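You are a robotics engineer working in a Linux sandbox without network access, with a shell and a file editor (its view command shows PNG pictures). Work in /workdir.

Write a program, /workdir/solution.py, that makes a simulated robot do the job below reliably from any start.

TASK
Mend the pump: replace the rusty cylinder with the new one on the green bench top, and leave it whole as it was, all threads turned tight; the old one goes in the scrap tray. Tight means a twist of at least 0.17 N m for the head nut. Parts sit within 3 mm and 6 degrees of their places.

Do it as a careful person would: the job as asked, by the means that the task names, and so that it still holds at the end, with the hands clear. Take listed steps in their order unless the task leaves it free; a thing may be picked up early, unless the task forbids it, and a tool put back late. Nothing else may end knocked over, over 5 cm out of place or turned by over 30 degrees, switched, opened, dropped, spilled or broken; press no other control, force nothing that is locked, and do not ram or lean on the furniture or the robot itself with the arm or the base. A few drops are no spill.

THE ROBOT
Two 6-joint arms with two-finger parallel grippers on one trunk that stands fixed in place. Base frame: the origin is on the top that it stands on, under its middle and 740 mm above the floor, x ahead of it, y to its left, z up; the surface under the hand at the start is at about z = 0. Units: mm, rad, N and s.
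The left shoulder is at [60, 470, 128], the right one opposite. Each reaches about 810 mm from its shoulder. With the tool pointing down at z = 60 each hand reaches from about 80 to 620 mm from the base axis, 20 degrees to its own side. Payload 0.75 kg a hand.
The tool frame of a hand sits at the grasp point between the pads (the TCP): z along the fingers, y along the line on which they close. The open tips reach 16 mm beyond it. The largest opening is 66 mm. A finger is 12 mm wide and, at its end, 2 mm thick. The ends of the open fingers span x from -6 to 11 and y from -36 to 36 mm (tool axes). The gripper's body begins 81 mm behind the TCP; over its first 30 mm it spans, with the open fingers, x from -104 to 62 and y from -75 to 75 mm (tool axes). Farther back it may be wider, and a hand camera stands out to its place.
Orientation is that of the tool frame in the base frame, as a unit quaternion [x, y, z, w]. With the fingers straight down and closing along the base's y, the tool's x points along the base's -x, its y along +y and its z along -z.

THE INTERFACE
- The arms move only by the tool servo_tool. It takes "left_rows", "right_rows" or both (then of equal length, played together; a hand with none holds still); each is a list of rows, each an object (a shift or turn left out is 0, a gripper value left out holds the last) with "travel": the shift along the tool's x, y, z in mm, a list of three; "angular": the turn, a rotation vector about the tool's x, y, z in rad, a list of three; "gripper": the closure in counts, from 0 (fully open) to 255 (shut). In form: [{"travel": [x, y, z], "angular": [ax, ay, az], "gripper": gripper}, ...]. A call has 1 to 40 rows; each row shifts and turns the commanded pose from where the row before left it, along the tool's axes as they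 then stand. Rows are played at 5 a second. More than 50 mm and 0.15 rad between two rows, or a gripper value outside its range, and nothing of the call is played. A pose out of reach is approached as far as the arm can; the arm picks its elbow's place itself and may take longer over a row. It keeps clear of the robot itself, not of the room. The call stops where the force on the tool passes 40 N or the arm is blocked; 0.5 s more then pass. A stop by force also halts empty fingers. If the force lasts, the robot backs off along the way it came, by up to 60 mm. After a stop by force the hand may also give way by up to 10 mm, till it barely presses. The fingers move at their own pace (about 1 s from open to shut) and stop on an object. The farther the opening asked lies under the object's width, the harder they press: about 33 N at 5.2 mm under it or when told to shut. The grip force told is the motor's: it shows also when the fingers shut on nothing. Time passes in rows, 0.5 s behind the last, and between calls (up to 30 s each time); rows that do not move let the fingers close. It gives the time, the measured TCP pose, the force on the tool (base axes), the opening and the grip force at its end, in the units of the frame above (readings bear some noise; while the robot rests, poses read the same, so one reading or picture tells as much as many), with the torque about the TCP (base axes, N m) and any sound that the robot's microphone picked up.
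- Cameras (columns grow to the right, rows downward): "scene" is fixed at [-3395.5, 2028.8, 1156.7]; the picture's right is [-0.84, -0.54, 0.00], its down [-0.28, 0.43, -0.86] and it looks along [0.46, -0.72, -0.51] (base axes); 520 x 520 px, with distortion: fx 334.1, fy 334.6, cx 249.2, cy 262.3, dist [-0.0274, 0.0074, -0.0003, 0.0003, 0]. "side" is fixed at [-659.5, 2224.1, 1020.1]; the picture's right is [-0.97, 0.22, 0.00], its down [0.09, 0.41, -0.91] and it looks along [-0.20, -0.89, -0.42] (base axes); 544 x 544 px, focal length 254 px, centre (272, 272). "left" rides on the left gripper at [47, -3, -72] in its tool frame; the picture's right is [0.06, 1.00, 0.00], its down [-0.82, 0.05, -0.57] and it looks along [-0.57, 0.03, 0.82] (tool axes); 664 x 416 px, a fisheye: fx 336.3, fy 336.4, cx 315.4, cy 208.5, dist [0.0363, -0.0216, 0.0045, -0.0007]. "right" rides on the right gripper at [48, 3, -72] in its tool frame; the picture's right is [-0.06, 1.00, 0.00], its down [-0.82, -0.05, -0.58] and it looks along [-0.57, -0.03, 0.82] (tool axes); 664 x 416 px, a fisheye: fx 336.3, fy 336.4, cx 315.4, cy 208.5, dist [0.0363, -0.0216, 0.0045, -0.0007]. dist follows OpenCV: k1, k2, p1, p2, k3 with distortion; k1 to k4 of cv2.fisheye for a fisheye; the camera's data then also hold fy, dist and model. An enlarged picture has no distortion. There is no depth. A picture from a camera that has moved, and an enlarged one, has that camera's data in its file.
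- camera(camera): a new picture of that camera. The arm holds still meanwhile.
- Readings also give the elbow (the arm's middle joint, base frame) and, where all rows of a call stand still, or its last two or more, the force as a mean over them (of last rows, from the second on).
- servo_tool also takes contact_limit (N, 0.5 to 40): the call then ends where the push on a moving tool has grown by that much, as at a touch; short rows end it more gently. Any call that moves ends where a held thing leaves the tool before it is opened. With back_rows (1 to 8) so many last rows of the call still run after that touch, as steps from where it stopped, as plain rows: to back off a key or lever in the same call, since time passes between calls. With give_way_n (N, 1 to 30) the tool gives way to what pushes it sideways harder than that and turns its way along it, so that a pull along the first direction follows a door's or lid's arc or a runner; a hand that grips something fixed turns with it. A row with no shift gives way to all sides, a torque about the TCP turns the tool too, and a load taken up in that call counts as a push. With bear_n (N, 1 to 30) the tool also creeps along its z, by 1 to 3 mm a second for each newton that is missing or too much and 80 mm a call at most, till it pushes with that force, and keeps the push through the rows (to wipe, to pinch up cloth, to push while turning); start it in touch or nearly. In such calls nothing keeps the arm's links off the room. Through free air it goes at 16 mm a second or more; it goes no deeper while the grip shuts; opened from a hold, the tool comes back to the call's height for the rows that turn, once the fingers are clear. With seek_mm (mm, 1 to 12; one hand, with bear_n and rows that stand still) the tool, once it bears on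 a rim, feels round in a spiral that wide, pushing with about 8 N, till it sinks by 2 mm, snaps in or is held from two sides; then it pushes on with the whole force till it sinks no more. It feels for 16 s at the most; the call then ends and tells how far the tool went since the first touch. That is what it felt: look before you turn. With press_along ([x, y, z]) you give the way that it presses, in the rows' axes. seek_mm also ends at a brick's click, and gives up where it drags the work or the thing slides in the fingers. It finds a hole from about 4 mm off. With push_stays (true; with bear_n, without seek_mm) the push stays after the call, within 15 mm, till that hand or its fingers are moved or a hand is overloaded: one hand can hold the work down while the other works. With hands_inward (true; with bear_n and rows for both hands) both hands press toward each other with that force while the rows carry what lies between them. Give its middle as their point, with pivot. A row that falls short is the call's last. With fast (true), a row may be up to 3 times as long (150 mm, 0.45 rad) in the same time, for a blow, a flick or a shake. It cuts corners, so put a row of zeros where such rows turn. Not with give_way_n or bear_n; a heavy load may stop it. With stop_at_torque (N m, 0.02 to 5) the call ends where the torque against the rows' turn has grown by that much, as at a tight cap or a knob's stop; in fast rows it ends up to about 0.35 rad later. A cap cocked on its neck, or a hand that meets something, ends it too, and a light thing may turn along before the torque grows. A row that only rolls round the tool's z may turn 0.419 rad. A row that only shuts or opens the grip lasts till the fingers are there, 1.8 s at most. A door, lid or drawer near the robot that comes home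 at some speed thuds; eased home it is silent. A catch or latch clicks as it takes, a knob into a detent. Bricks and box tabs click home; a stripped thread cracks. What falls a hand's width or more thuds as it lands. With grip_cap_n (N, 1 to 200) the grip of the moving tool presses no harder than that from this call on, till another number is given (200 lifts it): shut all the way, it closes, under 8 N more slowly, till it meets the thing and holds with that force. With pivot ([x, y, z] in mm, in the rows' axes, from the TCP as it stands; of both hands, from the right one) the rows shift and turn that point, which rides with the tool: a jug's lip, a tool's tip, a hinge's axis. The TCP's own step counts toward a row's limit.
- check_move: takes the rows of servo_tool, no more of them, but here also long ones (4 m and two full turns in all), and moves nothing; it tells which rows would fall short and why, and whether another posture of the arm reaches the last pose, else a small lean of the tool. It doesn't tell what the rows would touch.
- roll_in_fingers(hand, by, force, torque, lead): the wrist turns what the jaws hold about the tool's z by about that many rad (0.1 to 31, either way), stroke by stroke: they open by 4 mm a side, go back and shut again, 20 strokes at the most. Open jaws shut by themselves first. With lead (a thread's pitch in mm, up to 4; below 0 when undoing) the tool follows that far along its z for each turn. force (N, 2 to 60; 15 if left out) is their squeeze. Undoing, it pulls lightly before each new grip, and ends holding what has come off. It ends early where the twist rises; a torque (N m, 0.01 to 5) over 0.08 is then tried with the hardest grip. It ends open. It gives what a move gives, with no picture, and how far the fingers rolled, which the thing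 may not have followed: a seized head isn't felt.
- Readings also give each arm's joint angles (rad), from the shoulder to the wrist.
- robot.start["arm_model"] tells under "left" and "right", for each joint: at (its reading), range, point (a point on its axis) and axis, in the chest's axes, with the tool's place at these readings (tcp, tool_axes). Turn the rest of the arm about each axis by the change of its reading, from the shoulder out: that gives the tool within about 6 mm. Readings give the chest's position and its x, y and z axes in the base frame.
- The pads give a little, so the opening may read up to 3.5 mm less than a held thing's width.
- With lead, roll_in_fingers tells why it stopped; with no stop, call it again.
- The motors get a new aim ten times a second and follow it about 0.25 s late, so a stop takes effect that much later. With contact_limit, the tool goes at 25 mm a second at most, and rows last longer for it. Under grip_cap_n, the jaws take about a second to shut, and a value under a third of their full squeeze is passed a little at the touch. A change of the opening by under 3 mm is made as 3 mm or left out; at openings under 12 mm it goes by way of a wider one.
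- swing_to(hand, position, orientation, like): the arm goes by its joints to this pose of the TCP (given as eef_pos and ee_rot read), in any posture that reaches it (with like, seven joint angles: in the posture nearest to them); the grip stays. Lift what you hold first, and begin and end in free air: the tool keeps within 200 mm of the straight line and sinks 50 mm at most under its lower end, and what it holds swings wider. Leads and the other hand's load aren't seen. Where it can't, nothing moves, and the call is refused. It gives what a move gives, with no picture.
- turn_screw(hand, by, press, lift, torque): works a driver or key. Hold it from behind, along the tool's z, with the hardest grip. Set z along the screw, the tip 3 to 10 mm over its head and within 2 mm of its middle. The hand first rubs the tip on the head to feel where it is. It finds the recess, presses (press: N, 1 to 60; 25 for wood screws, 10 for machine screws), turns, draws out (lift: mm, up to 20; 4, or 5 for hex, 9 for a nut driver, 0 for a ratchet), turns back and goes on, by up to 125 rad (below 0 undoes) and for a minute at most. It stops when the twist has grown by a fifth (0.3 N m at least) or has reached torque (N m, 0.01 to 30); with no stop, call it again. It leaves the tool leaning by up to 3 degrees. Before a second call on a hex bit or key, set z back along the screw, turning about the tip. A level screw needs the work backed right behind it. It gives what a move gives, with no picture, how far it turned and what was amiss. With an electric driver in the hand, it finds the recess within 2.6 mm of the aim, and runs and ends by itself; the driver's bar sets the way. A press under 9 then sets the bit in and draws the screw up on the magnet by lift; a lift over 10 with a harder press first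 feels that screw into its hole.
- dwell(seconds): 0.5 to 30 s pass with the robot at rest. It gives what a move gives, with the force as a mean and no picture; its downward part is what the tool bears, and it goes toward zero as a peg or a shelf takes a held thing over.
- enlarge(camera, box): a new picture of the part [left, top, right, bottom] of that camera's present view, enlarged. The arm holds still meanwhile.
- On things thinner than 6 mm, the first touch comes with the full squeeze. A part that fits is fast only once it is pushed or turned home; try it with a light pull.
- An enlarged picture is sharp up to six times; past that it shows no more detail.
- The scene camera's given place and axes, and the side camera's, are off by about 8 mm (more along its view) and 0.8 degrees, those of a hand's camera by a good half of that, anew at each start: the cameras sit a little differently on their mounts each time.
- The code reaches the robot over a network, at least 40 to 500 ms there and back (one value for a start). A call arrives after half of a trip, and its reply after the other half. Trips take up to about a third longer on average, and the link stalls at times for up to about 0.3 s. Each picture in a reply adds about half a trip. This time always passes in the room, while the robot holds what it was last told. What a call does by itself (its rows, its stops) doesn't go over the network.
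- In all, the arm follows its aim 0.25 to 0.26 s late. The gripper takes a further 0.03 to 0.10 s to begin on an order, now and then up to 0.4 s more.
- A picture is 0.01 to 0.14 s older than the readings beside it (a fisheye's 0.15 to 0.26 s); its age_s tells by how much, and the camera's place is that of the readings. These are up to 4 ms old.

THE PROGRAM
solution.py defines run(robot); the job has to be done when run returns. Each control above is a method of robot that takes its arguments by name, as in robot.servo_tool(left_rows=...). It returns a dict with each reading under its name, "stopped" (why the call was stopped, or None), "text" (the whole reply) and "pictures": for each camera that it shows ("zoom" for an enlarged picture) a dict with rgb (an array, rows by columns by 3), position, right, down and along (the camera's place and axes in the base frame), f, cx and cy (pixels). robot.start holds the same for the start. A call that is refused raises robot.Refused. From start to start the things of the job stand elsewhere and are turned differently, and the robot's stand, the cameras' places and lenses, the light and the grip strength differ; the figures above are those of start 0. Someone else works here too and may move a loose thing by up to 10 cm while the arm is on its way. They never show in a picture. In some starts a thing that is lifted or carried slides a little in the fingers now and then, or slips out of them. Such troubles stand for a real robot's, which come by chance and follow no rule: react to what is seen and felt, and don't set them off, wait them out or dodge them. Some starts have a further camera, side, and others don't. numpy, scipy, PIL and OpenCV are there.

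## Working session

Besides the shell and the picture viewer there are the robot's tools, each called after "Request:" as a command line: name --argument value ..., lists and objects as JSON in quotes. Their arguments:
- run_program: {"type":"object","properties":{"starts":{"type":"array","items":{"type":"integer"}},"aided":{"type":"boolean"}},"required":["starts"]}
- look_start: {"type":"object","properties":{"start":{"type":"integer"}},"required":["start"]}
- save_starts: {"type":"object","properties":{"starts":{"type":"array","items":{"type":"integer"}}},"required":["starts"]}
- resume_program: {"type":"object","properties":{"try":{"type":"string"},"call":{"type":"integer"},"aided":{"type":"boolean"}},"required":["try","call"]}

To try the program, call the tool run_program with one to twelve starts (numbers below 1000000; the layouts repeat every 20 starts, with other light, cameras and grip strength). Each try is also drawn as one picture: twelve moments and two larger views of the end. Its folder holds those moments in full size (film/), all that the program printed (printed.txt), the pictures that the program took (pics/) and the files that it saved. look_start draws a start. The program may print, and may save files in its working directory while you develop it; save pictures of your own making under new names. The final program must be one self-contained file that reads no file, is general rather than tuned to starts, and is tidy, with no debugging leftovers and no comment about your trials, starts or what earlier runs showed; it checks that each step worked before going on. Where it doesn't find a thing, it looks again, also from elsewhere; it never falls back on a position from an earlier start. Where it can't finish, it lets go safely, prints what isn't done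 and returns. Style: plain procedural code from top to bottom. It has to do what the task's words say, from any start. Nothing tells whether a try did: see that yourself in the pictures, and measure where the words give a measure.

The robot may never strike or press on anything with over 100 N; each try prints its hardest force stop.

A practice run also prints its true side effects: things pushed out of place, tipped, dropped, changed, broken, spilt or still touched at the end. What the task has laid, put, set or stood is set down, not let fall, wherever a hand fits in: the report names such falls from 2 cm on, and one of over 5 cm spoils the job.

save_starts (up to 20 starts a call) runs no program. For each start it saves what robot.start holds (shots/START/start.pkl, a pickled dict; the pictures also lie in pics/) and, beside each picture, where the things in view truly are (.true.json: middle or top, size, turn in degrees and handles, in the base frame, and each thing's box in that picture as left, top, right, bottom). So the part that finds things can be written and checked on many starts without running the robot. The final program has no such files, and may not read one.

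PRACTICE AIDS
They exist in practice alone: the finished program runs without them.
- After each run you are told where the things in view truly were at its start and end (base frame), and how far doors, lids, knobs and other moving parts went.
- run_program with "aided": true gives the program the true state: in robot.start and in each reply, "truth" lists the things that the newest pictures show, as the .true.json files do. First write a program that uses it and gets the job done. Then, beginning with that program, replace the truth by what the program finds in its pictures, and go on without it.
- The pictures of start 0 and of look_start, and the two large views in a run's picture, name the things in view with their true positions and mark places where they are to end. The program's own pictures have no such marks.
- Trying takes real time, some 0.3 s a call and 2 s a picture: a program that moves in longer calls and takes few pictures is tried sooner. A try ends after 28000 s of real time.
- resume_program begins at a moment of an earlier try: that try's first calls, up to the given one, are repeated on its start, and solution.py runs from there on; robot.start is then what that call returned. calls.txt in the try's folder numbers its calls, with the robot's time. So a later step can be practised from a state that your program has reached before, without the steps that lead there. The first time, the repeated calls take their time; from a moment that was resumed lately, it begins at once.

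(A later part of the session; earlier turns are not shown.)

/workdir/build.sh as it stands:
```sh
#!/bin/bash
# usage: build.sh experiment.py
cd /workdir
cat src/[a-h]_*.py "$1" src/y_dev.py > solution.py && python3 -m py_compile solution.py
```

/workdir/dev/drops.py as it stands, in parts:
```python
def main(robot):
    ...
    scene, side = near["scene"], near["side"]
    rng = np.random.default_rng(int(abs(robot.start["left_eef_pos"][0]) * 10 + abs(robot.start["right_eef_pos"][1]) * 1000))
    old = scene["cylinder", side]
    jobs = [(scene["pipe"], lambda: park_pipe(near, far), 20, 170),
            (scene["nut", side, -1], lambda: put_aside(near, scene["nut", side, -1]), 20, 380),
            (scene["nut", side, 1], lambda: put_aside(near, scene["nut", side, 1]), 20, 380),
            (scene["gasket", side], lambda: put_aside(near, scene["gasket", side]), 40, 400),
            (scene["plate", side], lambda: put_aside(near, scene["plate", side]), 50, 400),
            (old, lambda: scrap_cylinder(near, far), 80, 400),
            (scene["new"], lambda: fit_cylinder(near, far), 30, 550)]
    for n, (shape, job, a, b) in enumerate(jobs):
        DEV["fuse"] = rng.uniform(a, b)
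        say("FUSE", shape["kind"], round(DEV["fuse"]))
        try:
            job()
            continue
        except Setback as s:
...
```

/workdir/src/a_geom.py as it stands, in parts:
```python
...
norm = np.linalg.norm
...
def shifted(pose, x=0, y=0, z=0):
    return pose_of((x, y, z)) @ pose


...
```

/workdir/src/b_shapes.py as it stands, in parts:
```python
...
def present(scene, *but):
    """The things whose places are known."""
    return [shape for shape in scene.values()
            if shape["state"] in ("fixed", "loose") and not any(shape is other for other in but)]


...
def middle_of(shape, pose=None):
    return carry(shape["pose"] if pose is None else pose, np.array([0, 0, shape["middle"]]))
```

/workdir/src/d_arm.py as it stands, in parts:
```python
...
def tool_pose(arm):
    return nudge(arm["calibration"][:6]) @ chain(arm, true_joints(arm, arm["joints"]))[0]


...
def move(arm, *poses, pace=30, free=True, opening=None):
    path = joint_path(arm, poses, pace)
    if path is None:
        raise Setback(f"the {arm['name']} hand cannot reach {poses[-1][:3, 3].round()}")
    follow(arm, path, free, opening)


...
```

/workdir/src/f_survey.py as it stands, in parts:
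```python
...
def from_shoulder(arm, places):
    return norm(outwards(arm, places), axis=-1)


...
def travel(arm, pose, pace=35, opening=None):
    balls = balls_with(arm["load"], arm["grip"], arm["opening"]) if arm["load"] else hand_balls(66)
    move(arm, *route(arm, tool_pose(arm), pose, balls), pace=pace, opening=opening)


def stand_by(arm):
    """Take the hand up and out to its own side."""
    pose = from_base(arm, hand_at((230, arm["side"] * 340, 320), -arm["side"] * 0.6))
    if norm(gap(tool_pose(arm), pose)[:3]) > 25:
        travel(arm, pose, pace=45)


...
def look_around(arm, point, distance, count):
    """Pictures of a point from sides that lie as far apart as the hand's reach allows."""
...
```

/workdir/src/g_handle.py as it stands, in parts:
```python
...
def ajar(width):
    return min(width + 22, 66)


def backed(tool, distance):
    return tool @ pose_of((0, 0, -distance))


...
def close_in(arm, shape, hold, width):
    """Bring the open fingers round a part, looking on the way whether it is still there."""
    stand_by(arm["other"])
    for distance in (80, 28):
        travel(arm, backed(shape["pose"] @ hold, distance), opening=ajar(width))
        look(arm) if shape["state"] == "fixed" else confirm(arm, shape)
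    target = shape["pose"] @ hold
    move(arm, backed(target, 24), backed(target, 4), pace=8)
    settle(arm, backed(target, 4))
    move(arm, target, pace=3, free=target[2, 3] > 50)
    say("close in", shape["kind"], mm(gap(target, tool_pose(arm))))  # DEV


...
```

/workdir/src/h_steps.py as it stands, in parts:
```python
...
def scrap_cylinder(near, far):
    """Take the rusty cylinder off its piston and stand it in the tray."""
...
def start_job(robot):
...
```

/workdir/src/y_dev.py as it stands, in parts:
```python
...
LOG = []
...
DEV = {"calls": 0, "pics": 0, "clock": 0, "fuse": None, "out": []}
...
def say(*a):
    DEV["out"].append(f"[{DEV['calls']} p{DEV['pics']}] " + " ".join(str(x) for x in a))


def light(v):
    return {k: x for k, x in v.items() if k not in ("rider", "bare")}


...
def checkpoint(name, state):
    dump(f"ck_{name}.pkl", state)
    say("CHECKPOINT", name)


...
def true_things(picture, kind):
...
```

View /workdir/v/a.png

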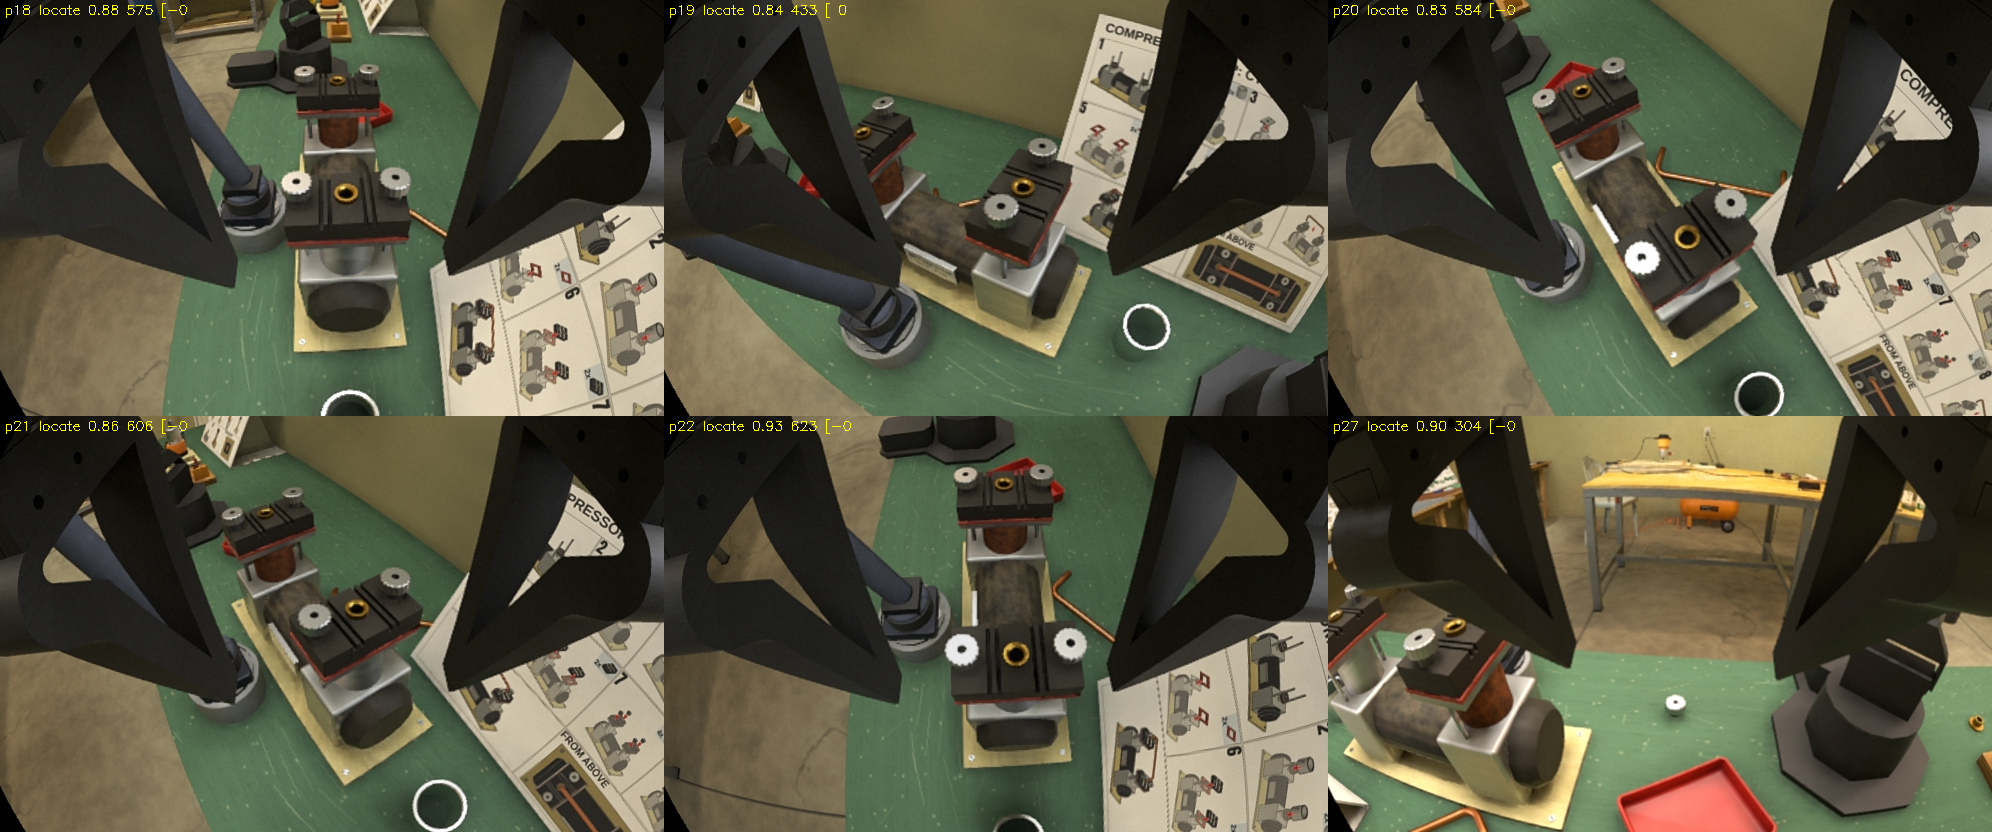

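```bash
cd /workdir && python3 - <<'EOF'
p='dev/drops.py'; s=open(p).read()
s=s.replace('''(scene["gasket", side]), 40, 400)''','''(scene["gasket", side]), 110, 430)''').replace('''(scene["plate", side]), 50, 400)''','''(scene["plate", side]), 120, 430)''').replace('''scrap_cylinder(near, far), 80, 400)''','''scrap_cylinder(near, far), 160, 450)''')
open(p,'w').write(s)
EOF
./build.sh dev/drops.py
```

```text
(no output)
```

Request:
run_program --starts '[40,54,56,57,58,59]' --aided true

```text
start 40: the program ran to its end; ended at 470 s after 209 calls; force stops 0; side effects: none; picture: runs/021_start40/film.png
truly, at the start (base frame, mm): cylinder middle [357.0, 84.0, 25.0], turned -99.0 degrees; head gasket middle [175.0, 75.0, 160.0], turned -90.0 degrees; head cover middle [175.0, 75.0, 176.0], turned -90.0 degrees; cylinder middle [175.0, -115.0, 125.0], turned -90.0 degrees; valve plate middle [175.0, -115.0, 154.0], turned -90.0 degrees; head gasket middle [175.0, -115.0, 160.0], turned -90.0 degrees; head cover middle [175.0, -115.0, 175.0], turned -90.0 degrees; copper pipe middle [175.0, -20.0, 203.0], turned -90.0 degrees; head nut middle [136.0, 75.0, 194.0], turned -90.0 degrees; head nut middle [214.0, 75.0, 194.0], turned -90.0 degrees; head nut middle [136.0, -115.0, 194.0], turned -90.0 degrees; head nut middle [214.0, -115.0, 194.0], turned -90.0 degrees; rusty cylinder middle [175.0, 75.0, 125.0], turned -90.0 degrees; pump scrap top [317.0, 217.0, 4.0], turned -122.0 degrees; leaflet middle [387.0, -242.0, 133.0], turned -88.0 degrees; scrap tray middle [317.0, 217.0, 13.0], turned -122.0 degrees
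truly, at the end (base frame, mm): cylinder middle [357.0, 84.0, 25.0], turned -99.0 degrees; valve plate middle [175.0, 75.0, 154.0], turned -90.0 degrees; head gasket middle [175.0, 75.0, 160.0], turned -90.0 degrees; head cover middle [175.0, 76.0, 176.0], turned -90.0 degrees; cylinder middle [175.0, -115.0, 125.0], turned -90.0 degrees; valve plate middle [175.0, -115.0, 154.0], turned -90.0 degrees; head gasket middle [175.0, -115.0, 160.0], turned -90.0 degrees; head cover middle [175.0, -115.0, 175.0], turned -90.0 degrees; copper pipe middle [74.0, 9.0, 12.0], turned -71.0 degrees; head nut middle [-18.0, 132.0, 10.0], turned -178.0 degrees; head nut middle [167.0, 181.0, 10.0], turned 137.0 degrees; head nut middle [136.0, -115.0, 194.0], turned -90.0 degrees; head nut middle [214.0, -115.0, 194.0], turned -90.0 degrees; rusty cylinder middle [175.0, 75.0, 125.0], turned -90.0 degrees; pump scrap top [317.0, 217.0, 4.0], turned -122.0 degrees; leaflet middle [387.0, -242.0, 133.0], turned -88.0 degrees

start 54: the program ran to its end; ended at 356 s after 164 calls; force stops 1, the hardest at 61 N; side effects: none; picture: runs/021_start54/film.png
truly, at the start (base frame, mm): cylinder middle [70.0, -255.0, 25.0], turned 145.0 degrees; valve plate middle [125.0, 125.0, 154.0], turned -90.0 degrees; head gasket middle [125.0, 125.0, 160.0], turned -90.0 degrees; head cover middle [125.0, 125.0, 176.0], turned -90.0 degrees; cylinder middle [125.0, -65.0, 125.0], turned -90.0 degrees; valve plate middle [125.0, -65.0, 154.0], turned -90.0 degrees; head gasket middle [125.0, -65.0, 160.0], turned -90.0 degrees; head cover middle [125.0, -65.0, 175.0], turned -90.0 degrees; head nut middle [164.0, 125.0, 194.0], turned -90.0 degrees; head nut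 middle [164.0, -65.0, 194.0], turned -90.0 degrees; rusty cylinder middle [125.0, 125.0, 125.0], turned -90.0 degrees; pump scrap top [283.0, 216.0, 4.0], turned -81.0 degrees; scrap tray middle [283.0, 216.0, 13.0], turned -81.0 degrees; leaflet middle [330.0, -208.0, 133.0], turned -94.0 degrees
truly, at the end (base frame, mm): cylinder middle [70.0, -255.0, 25.0], turned 145.0 degrees; valve plate middle [125.0, 125.0, 154.0], turned -90.0 degrees; head gasket middle [125.0, 125.0, 160.0], turned -90.0 degrees; head cover middle [125.0, 125.0, 176.0], turned -90.0 degrees; cylinder middle [125.0, -65.0, 125.0], turned -90.0 degrees; valve plate middle [125.0, -65.0, 154.0], turned -90.0 degrees; head gasket middle [125.0, -65.0, 160.0], turned -90.0 degrees; head cover middle [125.0, -65.0, 175.0], turned -90.0 degrees; copper pipe middle [125.0, 6.0, 211.0], turned -91.0 degrees; head nut middle [-80.0, 232.0, 10.0], turned 53.0 degrees; head nut middle [89.0, 289.0, 10.0], turned 64.0 degrees; head nut middle [86.0, -65.0, 194.0], turned -90.0 degrees; head nut middle [164.0, -65.0, 194.0], turned -90.0 degrees; rusty cylinder middle [125.0, 125.0, 125.0], turned -90.0 degrees; pump scrap top [283.0, 216.0, 4.0], turned -81.0 degrees; leaflet middle [330.0, -208.0, 133.0], turned -94.0 degrees

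start 56: the program ran to its end; ended at 243 s after 121 calls; force stops 0; side effects: none; picture: runs/021_start56/film.png
truly, at the start (base frame, mm): cylinder middle [297.0, 107.0, 25.0], turned 119.0 degrees; valve plate middle [175.0, 25.0, 154.0], turned -90.0 degrees; head gasket middle [175.0, 25.0, 160.0], turned -90.0 degrees; head cover middle [175.0, 25.0, 176.0], turned -90.0 degrees; cylinder middle [175.0, -165.0, 125.0], turned -90.0 degrees; valve plate middle [175.0, -165.0, 154.0], turned -90.0 degrees; head gasket middle [175.0, -165.0, 160.0], turned -90.0 degrees; head cover middle [175.0, -165.0, 175.0], turned -90.0 degrees; copper pipe middle [175.0, -70.0, 203.0], turned -90.0 degrees; head nut middle [136.0, 25.0, 194.0], turned -90.0 degrees; head nut middle [214.0, 25.0, 194.0], turned -90.0 degrees; head nut middle [136.0, -165.0, 194.0], turned -90.0 degrees; head nut middle [214.0, -165.0, 194.0], turned -90.0 degrees; rusty cylinder middle [175.0, 25.0, 125.0], turned -90.0 degrees; pump scrap top [179.0, 213.0, 4.0], turned -82.0 degrees; leaflet middle [381.0, -348.0, 133.0], turned -93.0 degrees
truly, at the end (base frame, mm): cylinder middle [297.0, 107.0, 25.0], turned 119.0 degrees; valve plate middle [175.0, 25.0, 154.0], turned -90.0 degrees; head gasket middle [175.0, 25.0, 160.0], turned -90.0 degrees; head cover middle [175.0, 25.0, 176.0], turned -90.0 degrees; cylinder middle [175.0, -165.0, 125.0], turned -90.0 degrees; valve plate middle [175.0, -165.0, 154.0], turned -90.0 degrees; head gasket middle [175.0, -165.0, 160.0], turned -90.0 degrees; head cover middle [175.0, -165.0, 175.0], turned -90.0 degrees; copper pipe middle [266.0, -84.0, 56.0], turned -164.0 degrees; head nut middle [187.0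, 25.0, 198.0], turned 139.0 degrees; head nut middle [214.0, 25.0, 194.0], turned -90.0 degrees; head nut middle [136.0, -165.0, 194.0], turned -90.0 degrees; head nut middle [214.0, -165.0, 194.0], turned -90.0 degrees; rusty cylinder middle [175.0, 25.0, 125.0], turned -90.0 degrees; pump scrap top [179.0, 213.0, 4.0], turned -82.0 degrees; leaflet middle [381.0, -348.0, 133.0], turned -93.0 degrees

start 57: the program ran to its end; ended at 389 s after 185 calls; force stops 1, the hardest at 53 N; side effects: none; picture: runs/021_start57/film.png
truly, at the start (base frame, mm): cylinder middle [296.0, 55.0, 25.0], turned -42.0 degrees; valve plate middle [175.0, 125.0, 154.0], turned -90.0 degrees; head gasket middle [175.0, 125.0, 160.0], turned -90.0 degrees; head cover middle [175.0, 125.0, 176.0], turned -90.0 degrees; cylinder middle [175.0, -65.0, 125.0], turned -90.0 degrees; valve plate middle [175.0, -65.0, 154.0], turned -90.0 degrees; head gasket middle [175.0, -65.0, 160.0], turned -90.0 degrees; head cover middle [175.0, -65.0, 175.0], turned -90.0 degrees; copper pipe middle [175.0, 30.0, 203.0], turned -90.0 degrees; head nut middle [136.0, 125.0, 194.0], turned -90.0 degrees; head nut middle [214.0, 125.0, 194.0], turned -90.0 degrees; head nut middle [136.0, -65.0, 194.0], turned -90.0 degrees; head nut middle [214.0, -65.0, 194.0], turned -90.0 degrees; rusty cylinder middle [175.0, 125.0, 125.0], turned -90.0 degrees; pump scrap top [244.0, 294.0, 4.0], turned -100.0 degrees; scrap tray middle [244.0, 294.0, 13.0], turned -100.0 degrees
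truly, at the end (base frame, mm): cylinder middle [296.0, 55.0, 25.0], turned -42.0 degrees; head gasket middle [175.0, 125.0, 160.0], turned -90.0 degrees; head cover middle [175.0, 125.0, 176.0], turned -90.0 degrees; cylinder middle [175.0, -65.0, 125.0], turned -90.0 degrees; valve plate middle [175.0, -65.0, 154.0], turned -90.0 degrees; head gasket middle [175.0, -65.0, 160.0], turned -90.0 degrees; head cover middle [175.0, -65.0, 175.0], turned -90.0 degrees; copper pipe middle [173.0, 30.0, 203.0], turned -90.0 degrees; head nut middle [350.0, 129.0, 10.0], turned 101.0 degrees; head nut middle [136.0, -65.0, 194.0], turned -90.0 degrees; head nut middle [214.0, -65.0, 194.0], turned -90.0 degrees; rusty cylinder middle [175.0, 125.0, 125.0], turned -90.0 degrees; pump scrap top [244.0, 295.0, 4.0], turned -100.0 degrees; leaflet middle [355.0, -233.0, 133.0], turned -90.0 degrees; scrap tray middle [244.0, 295.0, 13.0], turned -100.0 degrees

start 58: the program ran to its end; ended at 427 s after 186 calls; force stops 0; side effects: none; picture: runs/021_start58/film.png
truly, at the start (base frame, mm): cylinder middle [57.0, -299.0, 25.0], turned 177.0 degrees; valve plate middle [175.0, 25.0, 154.0], turned -90.0 degrees; head gasket middle [175.0, 25.0, 160.0], turned -90.0 degrees; head cover middle [175.0, 25.0, 176.0], turned -90.0 degrees; cylinder middle [175.0, -165.0, 125.0], turned -90.0 degrees; head gasket middle [175.0, -165.0, 160.0], turned -90.0 degrees; head cover middle [175.0, -165.0, 175.0], turned -90.0 degrees; copper pipe middle [175.0, -70.0, 203.0], turned -90.0 degrees; head nut middle [136.0, 25.0, 194.0], turned -90.0 degrees; head nut middle [214.0, 25.0, 194.0], turned -90.0 degrees; head nut middle [136.0, -165.0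, 194.0], turned -90.0 degrees; head nut middle [214.0, -165.0, 194.0], turned -90.0 degrees; rusty cylinder middle [175.0, 25.0, 125.0], turned -90.0 degrees; pump scrap top [227.0, 213.0, 4.0], turned -64.0 degrees; leaflet middle [352.0, -308.0, 133.0], turned -93.0 degrees; chip shield middle [200.0, 640.0, 29.0], turned 0.0 degrees
truly, at the end (base frame, mm): cylinder middle [57.0, -299.0, 25.0], turned 177.0 degrees; valve plate middle [175.0, 25.0, 154.0], turned -90.0 degrees; head gasket middle [175.0, 25.0, 160.0], turned -90.0 degrees; head cover middle [175.0, 25.0, 176.0], turned -90.0 degrees; cylinder middle [175.0, -165.0, 125.0], turned -90.0 degrees; valve plate middle [175.0, -165.0, 154.0], turned -90.0 degrees; head gasket middle [175.0, -165.0, 160.0], turned -90.0 degrees; head cover middle [175.0, -165.0, 175.0], turned -90.0 degrees; copper pipe middle [171.0, -70.0, 203.0], turned -90.0 degrees; head nut middle [180.0, 135.0, 10.0], turned 168.0 degrees; head nut middle [214.0, 25.0, 200.0], turned 125.0 degrees; head nut middle [136.0, -165.0, 194.0], turned -90.0 degrees; head nut middle [214.0, -165.0, 194.0], turned -90.0 degrees; rusty cylinder middle [175.0, 25.0, 125.0], turned -90.0 degrees; pump scrap top [228.0, 213.0, 4.0], turned -63.0 degrees; leaflet middle [352.0, -308.0, 133.0], turned -93.0 degrees

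start 59: the program ran to its end; ended at 662 s after 333 calls; force stops 0; side effects: pump nut0 on the floor; pump rusty was dropped, not set down; picture: runs/021_start59/film.png
truly, at the start (base frame, mm): cylinder middle [87.0, -299.0, 25.0], turned 36.0 degrees; valve plate middle [175.0, 125.0, 154.0], turned -90.0 degrees; head gasket middle [175.0, 125.0, 160.0], turned -90.0 degrees; head cover middle [175.0, 125.0, 176.0], turned -90.0 degrees; cylinder middle [175.0, -65.0, 125.0], turned -90.0 degrees; valve plate middle [175.0, -65.0, 154.0], turned -90.0 degrees; head gasket middle [175.0, -65.0, 160.0], turned -90.0 degrees; head cover middle [175.0, -65.0, 175.0], turned -90.0 degrees; copper pipe middle [175.0, 30.0, 203.0], turned -90.0 degrees; head nut middle [136.0, 125.0, 194.0], turned -90.0 degrees; head nut middle [214.0, 125.0, 194.0], turned -90.0 degrees; head nut middle [214.0, -65.0, 194.0], turned -90.0 degrees; rusty cylinder middle [175.0, 125.0, 125.0], turned -90.0 degrees; pump scrap top [295.0, 299.0, 4.0], turned -58.0 degrees; leaflet middle [356.0, -256.0, 133.0], turned -91.0 degrees; scrap tray middle [295.0, 299.0, 13.0], turned -58.0 degrees
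truly, at the end (base frame, mm): cylinder middle [88.0, -300.0, 25.0], turned 36.0 degrees; valve plate middle [422.0, 222.0, 4.0], turned -97.0 degrees; outlet valve middle [253.0, -55.0, 9.0], turned -87.0 degrees; head gasket middle [339.0, 127.0, 2.0], turned -116.0 degrees; head cover middle [332.0, 107.0, 24.0], turned -118.0 degrees; cylinder middle [175.0, -65.0, 125.0], turned -90.0 degrees; valve plate middle [175.0, -65.0, 154.0], turned -90.0 degrees; head gasket middle [175.0, -65.0, 160.0], turned -90.0 degrees; head cover middle [175.0, -65.0, 175.0], turned -90.0 degrees; copper pipe middle [329.0, 51.0, 5.0], turned 134.0 degrees; head nut middle [136.0, -65.0, 194.0], turned -90.0 degrees; head nut middle [214.0, -65.0, 194.0], turned -90.0 degrees; rusty cylinder middle [295.0, 293.0, 29.0], turned -75.0 degrees; leaflet middle [356.0, -256.0, 133.0], turned -91.0 degrees; scrap tray middle [295.0, 299.0, 13.0], turned -58.0 degrees
```

```bash
cd /workdir; for r in runs/021*; do echo == $r; grep -v "locate\|truth\|CHECKPOINT\|close in\|GROUPS\|find pump\| pull \| seen \| tray " $r/dev.txt | cut -c1-200 | grep -v "^    \|^  File" ; done
```

```text
== runs/021_start40
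[30 p14] origin [175 -20   0] [163.32 -21.43]
[30 p14] FUSE pipe 138
[40 p16] grab pipe 8.4
[43 p17]    grip right 0.81 44 pipe [ 0.2 -0.2  0.2] [-0.5  0.8 -0. ] at [ -0.1  -0.6 255.4] 0.8
[45 p17]   ! servo_tool DEV DROP: the held thing left the tool []
[45 p17] SETBACK the pipe slipped out of the fingers [  0. -59. 284.]
[61 p22] FELL copper pipe [-101   29   12] -71/109
[62 p22] FUSE nut 177
[90 p25] grab nut 23.0
[94 p26]    grip left 0.71 40 nut [-1.  -0.1  1.3] [-0.2  0.1  0. ] at [-39.2  93.9 205.7] 0.1
[95 p26]   ! servo_tool DEV DROP: the held thing left the tool ['heard: thud']
[95 p26] SETBACK the nut slipped out of the fingers [-36. 261. 224.]
[112 p31] FELL head nut [-193  152   10] -178/0; head nut [ 39  95 194] -90/0
[112 p31] FUSE nut 208
[138 p34] grab nut 23.0
[142 p35]    grip left 0.80 45 nut [-0.8  0.1  1. ] [-0.1  0.3  0. ] at [ 39.7  94.8 205.4] 0.3
[143 p35]   ! servo_tool DEV DROP: the held thing left the tool ['heard: thud']
[143 p35] SETBACK the nut slipped out of the fingers [ 25. 280. 224.]
[161 p40] FELL head nut [-193  152   10] -178/0; head nut [ -8 201  10] 137/180
[171 p43] FUSE gasket 75
[181 p45] grab gasket 57.8
[183 p45]   ! servo_tool DEV DROP: the held thing left the tool []
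[183 p45] SETBACK the gasket slipped out of the fingers [  1.  94. 207.]
[200 p50] FELL head gasket [  0  95 160] -90/0; head cover [  0  96 176] -90/0
[209 p53] IN THE WAY
== runs/021_start54
[30 p14] origin [125  30   0] [140.98  33.1 ]
[30 p14] FUSE pipe 99
[40 p16] grab pipe 8.6
[43 p17]    grip right 0.81 47 pipe [ 0.3 -0.1  0.5] [-0.   0.1 -0. ] at [ -0.7  -2.5 255. ] 0.3
[44 p17]   ! servo_tool DEV DROP: the held thing left the tool []
[44 p17] SETBACK the pipe slipped out of the fingers [ -1. -50. 265.]
[51 p19] FELL copper pipe [ -1 -24 211] -90/0
[61 p22] FUSE nut 173
[88 p25] grab nut 23.0
[92 p26]    grip left 0.75 42 nut [-0.2 -0.1  0.7] [-0.1  0.1  0. ] at [-39.3  94.7 208.1] 0.2
[93 p26]   ! servo_tool DEV DROP: the held thing left the tool ['heard: thud']
[93 p26] SETBACK the nut slipped out of the fingers [ 29. 200. 224.]
[110 p31] FELL head nut [-205  202   10] 53/180; head nut [ 39  95 194] -90/0
[110 p31] FUSE nut 330
[138 p34] grab nut 23.0
[142 p35]    grip left 0.79 44 nut [-0.4 -0.1  0.8] [-0.1  0.   0. ] at [ 37.9  94.4 204.8] 0.3
[143 p35]   ! servo_tool DEV DROP: the held thing left the tool ['heard: thud']
[143 p35] SETBACK the nut slipped out of the fingers [ 82. 281. 106.]
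[160 p40] FELL head nut [-205  202   10] 53/180; head nut [-36 259  10] 64/180
[160 p40] FUSE gasket 43
[164 p41]   ! servo_tool stopped in row 4 (left hand): the force on the tool passed its limit at 61 N (the readings are from after the stop); the commanded pose is now the measured one []
[164 p41] SETBACK stopped in row 4 (left hand): the force on the tool passed its limit at 61 N (the readings are from after the stop); the commanded pose is now the measured one [  0.  95. 158.]
== runs/021_start56
[30 p14] origin [175 -70   0] [166.2  -70.86]
[30 p14] FUSE pipe 148
[40 p16] grab pipe 8.7
[43 p17]    grip right 0.86 51 pipe [ 0.2 -0.1  0.7] [-0.1  0.1  0. ] at [ -1.4  -0.7 254.7] 0.1
[45 p17]   ! servo_tool DEV DROP: the held thing left the tool ['heard: thud']
[45 p17] SETBACK the pipe slipped out of the fingers [ -2. -90. 242.]
[62 p22] FELL copper pipe [ 91 -14  56] -164/93
[62 p22] FUSE nut 195
[91 p25] grab nut 22.9
[95 p26]    grip left 0.64 36 nut [-0.5  0.   1.4] [ 0.1  0.1 -0. ] at [-40.3  95.4 204.4] 0.5
[96 p26]   ! servo_tool DEV DROP: the held thing left the tool []
[96 p26] SETBACK the nut slipped out of the fingers [ 53.  94. 267.]
[112 p31] FELL head nut [ 12  95 198] 139/24; head nut [ 39  95 194] -90/0
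[121 p34] IN THE WAY
== runs/021_start57
[30 p14] origin [175  30   0] [176.8   30.44]
[30 p14] FUSE pipe 45
[40 p16] grab pipe 8.6
[42 p16]   ! servo_tool DEV DROP: the held thing left the tool []
[42 p16] SETBACK the pipe slipped out of the fingers [  0.  -0. 255.]
[59 p21] FELL copper pipe [  0  -1 203] -90/0
[68 p24] FUSE nut 185
[93 p27] grab nut 22.9
[97 p28]    grip left 0.77 43 nut [-0.5  0.   1.4] [ 0.   0.1 -0. ] at [-38.6  94.8 205.8] 0.4
[98 p28]   ! servo_tool DEV DROP: the held thing left the tool ['heard: thud']
[98 p28] SETBACK the nut slipped out of the fingers [114. 158. 222.]
[116 p33] FELL head nut [111 138  11] 106/65; head nut [ 39  95 194] -90/0
[125 p36] FUSE nut 373
[150 p39] grab nut 23.1
[154 p40]    grip left 0.84 47 nut [-0.7  0.1  1.7] [-0.1  0.4 -0. ] at [ 38.8  95.  205.6] 0.6
[155 p40]   ! servo_tool DEV DROP: the held thing left the tool []
[155 p40] SETBACK the nut slipped out of the fingers [174.  97.  38.]
[172 p45] FELL head nut [111 138  11] 106/65; head nut [175  99  10] 101/0
[181 p48] FUSE gasket 354
[185 p49]   ! servo_tool stopped in row 5 (left hand): the force on the tool passed its limit at 53 N (the readings are from after the stop); the commanded pose is now the measured one []
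[185 p49] SETBACK stopped in row 5 (left hand): the force on the tool passed its limit at 53 N (the readings are from after the stop); the commanded pose is now the measured one [  0.  95. 158.]
== runs/021_start58
[30 p14] origin [175 -70   0] [168.67 -70.86]
[30 p14] FUSE pipe 29
[40 p16] grab pipe 8.8
[42 p16]   ! servo_tool DEV DROP: the held thing left the tool []
[42 p16] SETBACK the pipe slipped out of the fingers [  2.   1. 254.]
[59 p21] FELL copper pipe [ -1  -1 203] -90/0
[68 p24] FUSE nut 361
[69 p24]   ! check_move  ['left hand would fall short: row 5 (row 5: the arm would meet the other arm; short by 10.0 mm and 0.035 rad; another posture of the arm reaches the last pose)']
[70 p24]   ! check_move  ['left hand would fall short: row 7, 8, 9, 10 (row 7: the arm would meet the other arm; short by 32.0 mm and 0.07 rad; another posture of the arm reaches the last pose)']
[71 p24]   ! check_move  ['left hand would fall short: row 7, 8, 9, 10 (row 7: the arm would meet the other arm; short by 32.0 mm and 0.07 rad; another posture of the arm reaches the last pose)']
[72 p24]   ! check_move  ['left hand would fall short: row 7, 8, 9, 10 (row 7: the arm would meet the other arm; short by 32.0 mm and 0.052 rad; another posture of the arm reaches the last pose)']
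[98 p27] grab nut 23.4
[102 p28]    grip left 0.66 37 nut [0.1 0.  0.5] [-0.   0.3  0. ] at [-39.5  93.  207.7] 0.1
[103 p28]   ! servo_tool DEV DROP: the held thing left the tool ['heard: thud']
[103 p28] SETBACK the nut slipped out of the fingers [-82. 279. 179.]
[120 p33] FELL head nut [  5 205  10] 168/180; head nut [ 39  95 194] -90/0
[129 p36] FUSE nut 54
[157 p39] grab nut 22.8
[160 p39]   ! servo_tool DEV DROP: the held thing left the tool []
[160 p39] SETBACK the nut slipped out of the fingers [ 36.  96. 209.]
[177 p44] FELL head nut [  5 205  10] 168/180; head nut [ 39  95 200] 125/0
[186 p47] IN THE WAY
== runs/021_start59
[30 p14] origin [175  30   0] [181.79  31.91]
[30 p14] FUSE pipe 150
[40 p16] grab pipe 8.7
[43 p17]    grip right 0.87 62 pipe [ 1.3 -0.1  0.8] [ 0.3 -0.6 -0.1] at [  1.   -2.  256.2] 0.8
[45 p17]   ! servo_tool DEV DROP: the held thing left the tool ['heard: thud']
[45 p17] SETBACK the pipe slipped out of the fingers [ -1. -64. 283.]
[49 p18] FELL copper pipe [153  21   5] 134/90
[59 p21] FUSE nut 69
[82 p24] grab nut 23.0
[86 p25]    grip left 0.84 47 nut [-0.7 -0.   1.2] [-0.   0.5 -0. ] at [-41.5  94.9 204.8] 0.7
[87 p25]   ! servo_tool DEV DROP: the held thing left the tool ['heard: thud']
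[87 p25] SETBACK the nut slipped out of the fingers [  2.  95. 223.]
[88 p25]   ! servo_tool  ['heard: thud, thud']
[104 p30] FELL head nut [-440  -99 -730] -32/180; head nut [ 39  95 194] -90/0
[105 p30] FUSE nut 360
[129 p33] grab nut 22.9
[133 p34]    grip left 0.70 39 nut [-0.9  0.1  1.6] [-0. -0.  0.] at [ 38.5  94.5 204.5] 0.3
[134 p34]   ! servo_tool DEV DROP: the held thing left the tool []
[134 p34] SETBACK the nut slipped out of the fingers [157.  99.  35.]
[151 p39] FELL head nut [-440  -99 -730] -32/180; head nut [158 101  10] -174/0
[160 p42] FUSE gasket 350
[171 p44] grab gasket 57.8
[174 p45]    grip left 0.88 174 gasket [-0.3  0.  -0.6] [-0.  -0.1 -0. ] at [  0.8  94.7 202.3] 0.5
[175 p45]   ! servo_tool DEV DROP: the held thing left the tool []
[175 p45] SETBACK the gasket slipped out of the fingers [159.  84.  85.]
[192 p50] FELL head gasket [164  97   2] -116/0; head cover [156  77  24] -117/25
[210 p56] FUSE plate 181
[221 p58] grab plate 55.5
[224 p59]    grip left 0.94 109 plate [-0.2  0.1 -0. ] [ 0.1  0.1 -0. ] at [ -1.1  94.8 203. ] 0.2
[225 p59]   ! servo_tool DEV DROP: the held thing left the tool ['heard: thud, thud']
[225 p59] SETBACK the plate slipped out of the fingers [118.  86. 212.]
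[242 p64] FELL valve plate [247 192   4] -97/0; outlet valve [ 78 -85   9] -87/90
[252 p67] FUSE cylinder 418
[260 p69] grab cylinder 54.6
[263 p70]    grip left 0.87 94 cylinder [ 0.5 -0.1 -0.7] [ 0.1  0.2 -0. ] at [ -0.2  94.  204.5] 0.4
[264 p70]   ! servo_tool DEV DROP: the held thing left the tool ['heard: thud']
[264 p70] SETBACK the cylinder slipped out of the fingers [115. 259. 104.]
[282 p75] FELL cylinder [ -88 -329   25] 36/0; rusty cylinder [120 263  29] -75/0
[291 p78] FUSE cylinder 273
[292 p78]   option right 0.5 38 -135
[293 p78]   option right 0.6 33 -60
[296 p79]    spot right 0.94 101 cylinder [-0.6  1.3  0.5] [0.  0.2 0. ] at [ -88.5 -327.8    1. ]
[298 p80]    spot right 0.94 98 cylinder [ 0.1 -0.7 -0.2] [-0.   0.2  0. ] at [ -88.4 -328.5    0.8]
[304 p80] grab cylinder 54.5
[307 p81]    grip right 0.94 94 cylinder [ 0.3 -0.1 -0.2] [ 0.1 -0.1 -0.1] at [ -87.9 -330.    30. ] 0.5
[308 p81]   ! servo_tool DEV DROP: the held thing left the tool ['heard: thud']
[308 p81] SETBACK the cylinder slipped out of the fingers [ -79. -293.  245.]
[325 p86] FELL cylinder [ -87 -330   25] 36/0; rusty cylinder [120 263  29] -75/0
```

```bash
cd /workdir && cat > dev/full.py <<'EOF'
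def record_drop(arms, shape, n):
    scene = arms[0]["scene"]
    for arm in arms:
        if tool_pose(arm)[2, 3] < 270:
            move(arm, shifted(tool_pose(arm), z=min(60, 280 - tool_pose(arm)[2, 3])), opening=66)
        stand_by(arm)
    point = shape["pose"][:3, 3] * (1, 1, 0) + (0, 0, 30)
    arm = min(arms, key=lambda arm: from_shoulder(arm, point))
    pictures = look_around(arm, point, 400, 5)
    seen = {x["name"] + str(x["centre"][:2] // 8): x for p in pictures for x in true_things(p, shape["kind"])}
    say("FELL", "; ".join(f"{x['name']} {x['centre'].astype(int)} {x['yaw']:.0f}/{x['tilt']}" for x in seen.values()))
    known = [middle_of(s) for s in present(scene) if "middle" in s and s["kind"] in (shape["kind"],)]
    new = [x for x in seen.values() if all(norm(x["centre"] - k) > 9 for k in known)]
    groups = {"far": [p["id"] for p in pictures], "shape": light(shape), "truth": new, "call": DEV["calls"]}
    for k, x in enumerate(new):
        if k and norm(x["centre"] - new[0]["centre"]) < 30:
            continue
        arm = min(arms, key=lambda arm: from_shoulder(arm, x["centre"]))
        groups[f"near{k}"] = [p["id"] for p in look_around(arm, x["centre"].astype(float), 230, 3)]
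    LOG.append({"kind": "drop", **groups})
    say("GROUPS", {k: v for k, v in groups.items() if k.startswith(("far", "near"))})


def main(robot):
    arms = near, far = start_job(robot)
    checkpoint("survey", arms)
    for step in (park_pipe, strip_head, scrap_cylinder, fit_cylinder, build_head, fit_nuts, fit_pipe):
        try:
            step(near, far)
        except Setback as s:
            say("SETBACK", step.__name__, s)
            print("SETBACK", step.__name__, s)
            checkpoint("setback", arms)
            for shape in near["scene"].values():
                if shape["state"] == "lost" and shape["kind"] not in ("valve", "cover"):
                    record_drop(arms, shape, 0)
            return
        checkpoint(step.__name__, arms)
    for arm in arms:
        stand_by(arm)
    print("done")
EOF
python3 - <<'EOF'
p='/workdir/src/g_handle.py'; s=open(p).read()
s=s.replace('''    for distance in (80, 28):
        travel(arm, backed(shape["pose"] @ hold, distance), opening=ajar(width))''','''    for distance, pace in ((80, 35), (28, 14)):
        travel(arm, backed(shape["pose"] @ hold, distance), pace, ajar(width))''')
open(p,'w').write(s)
EOF
./build.sh dev/full.py
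```

```text
(no output)
```

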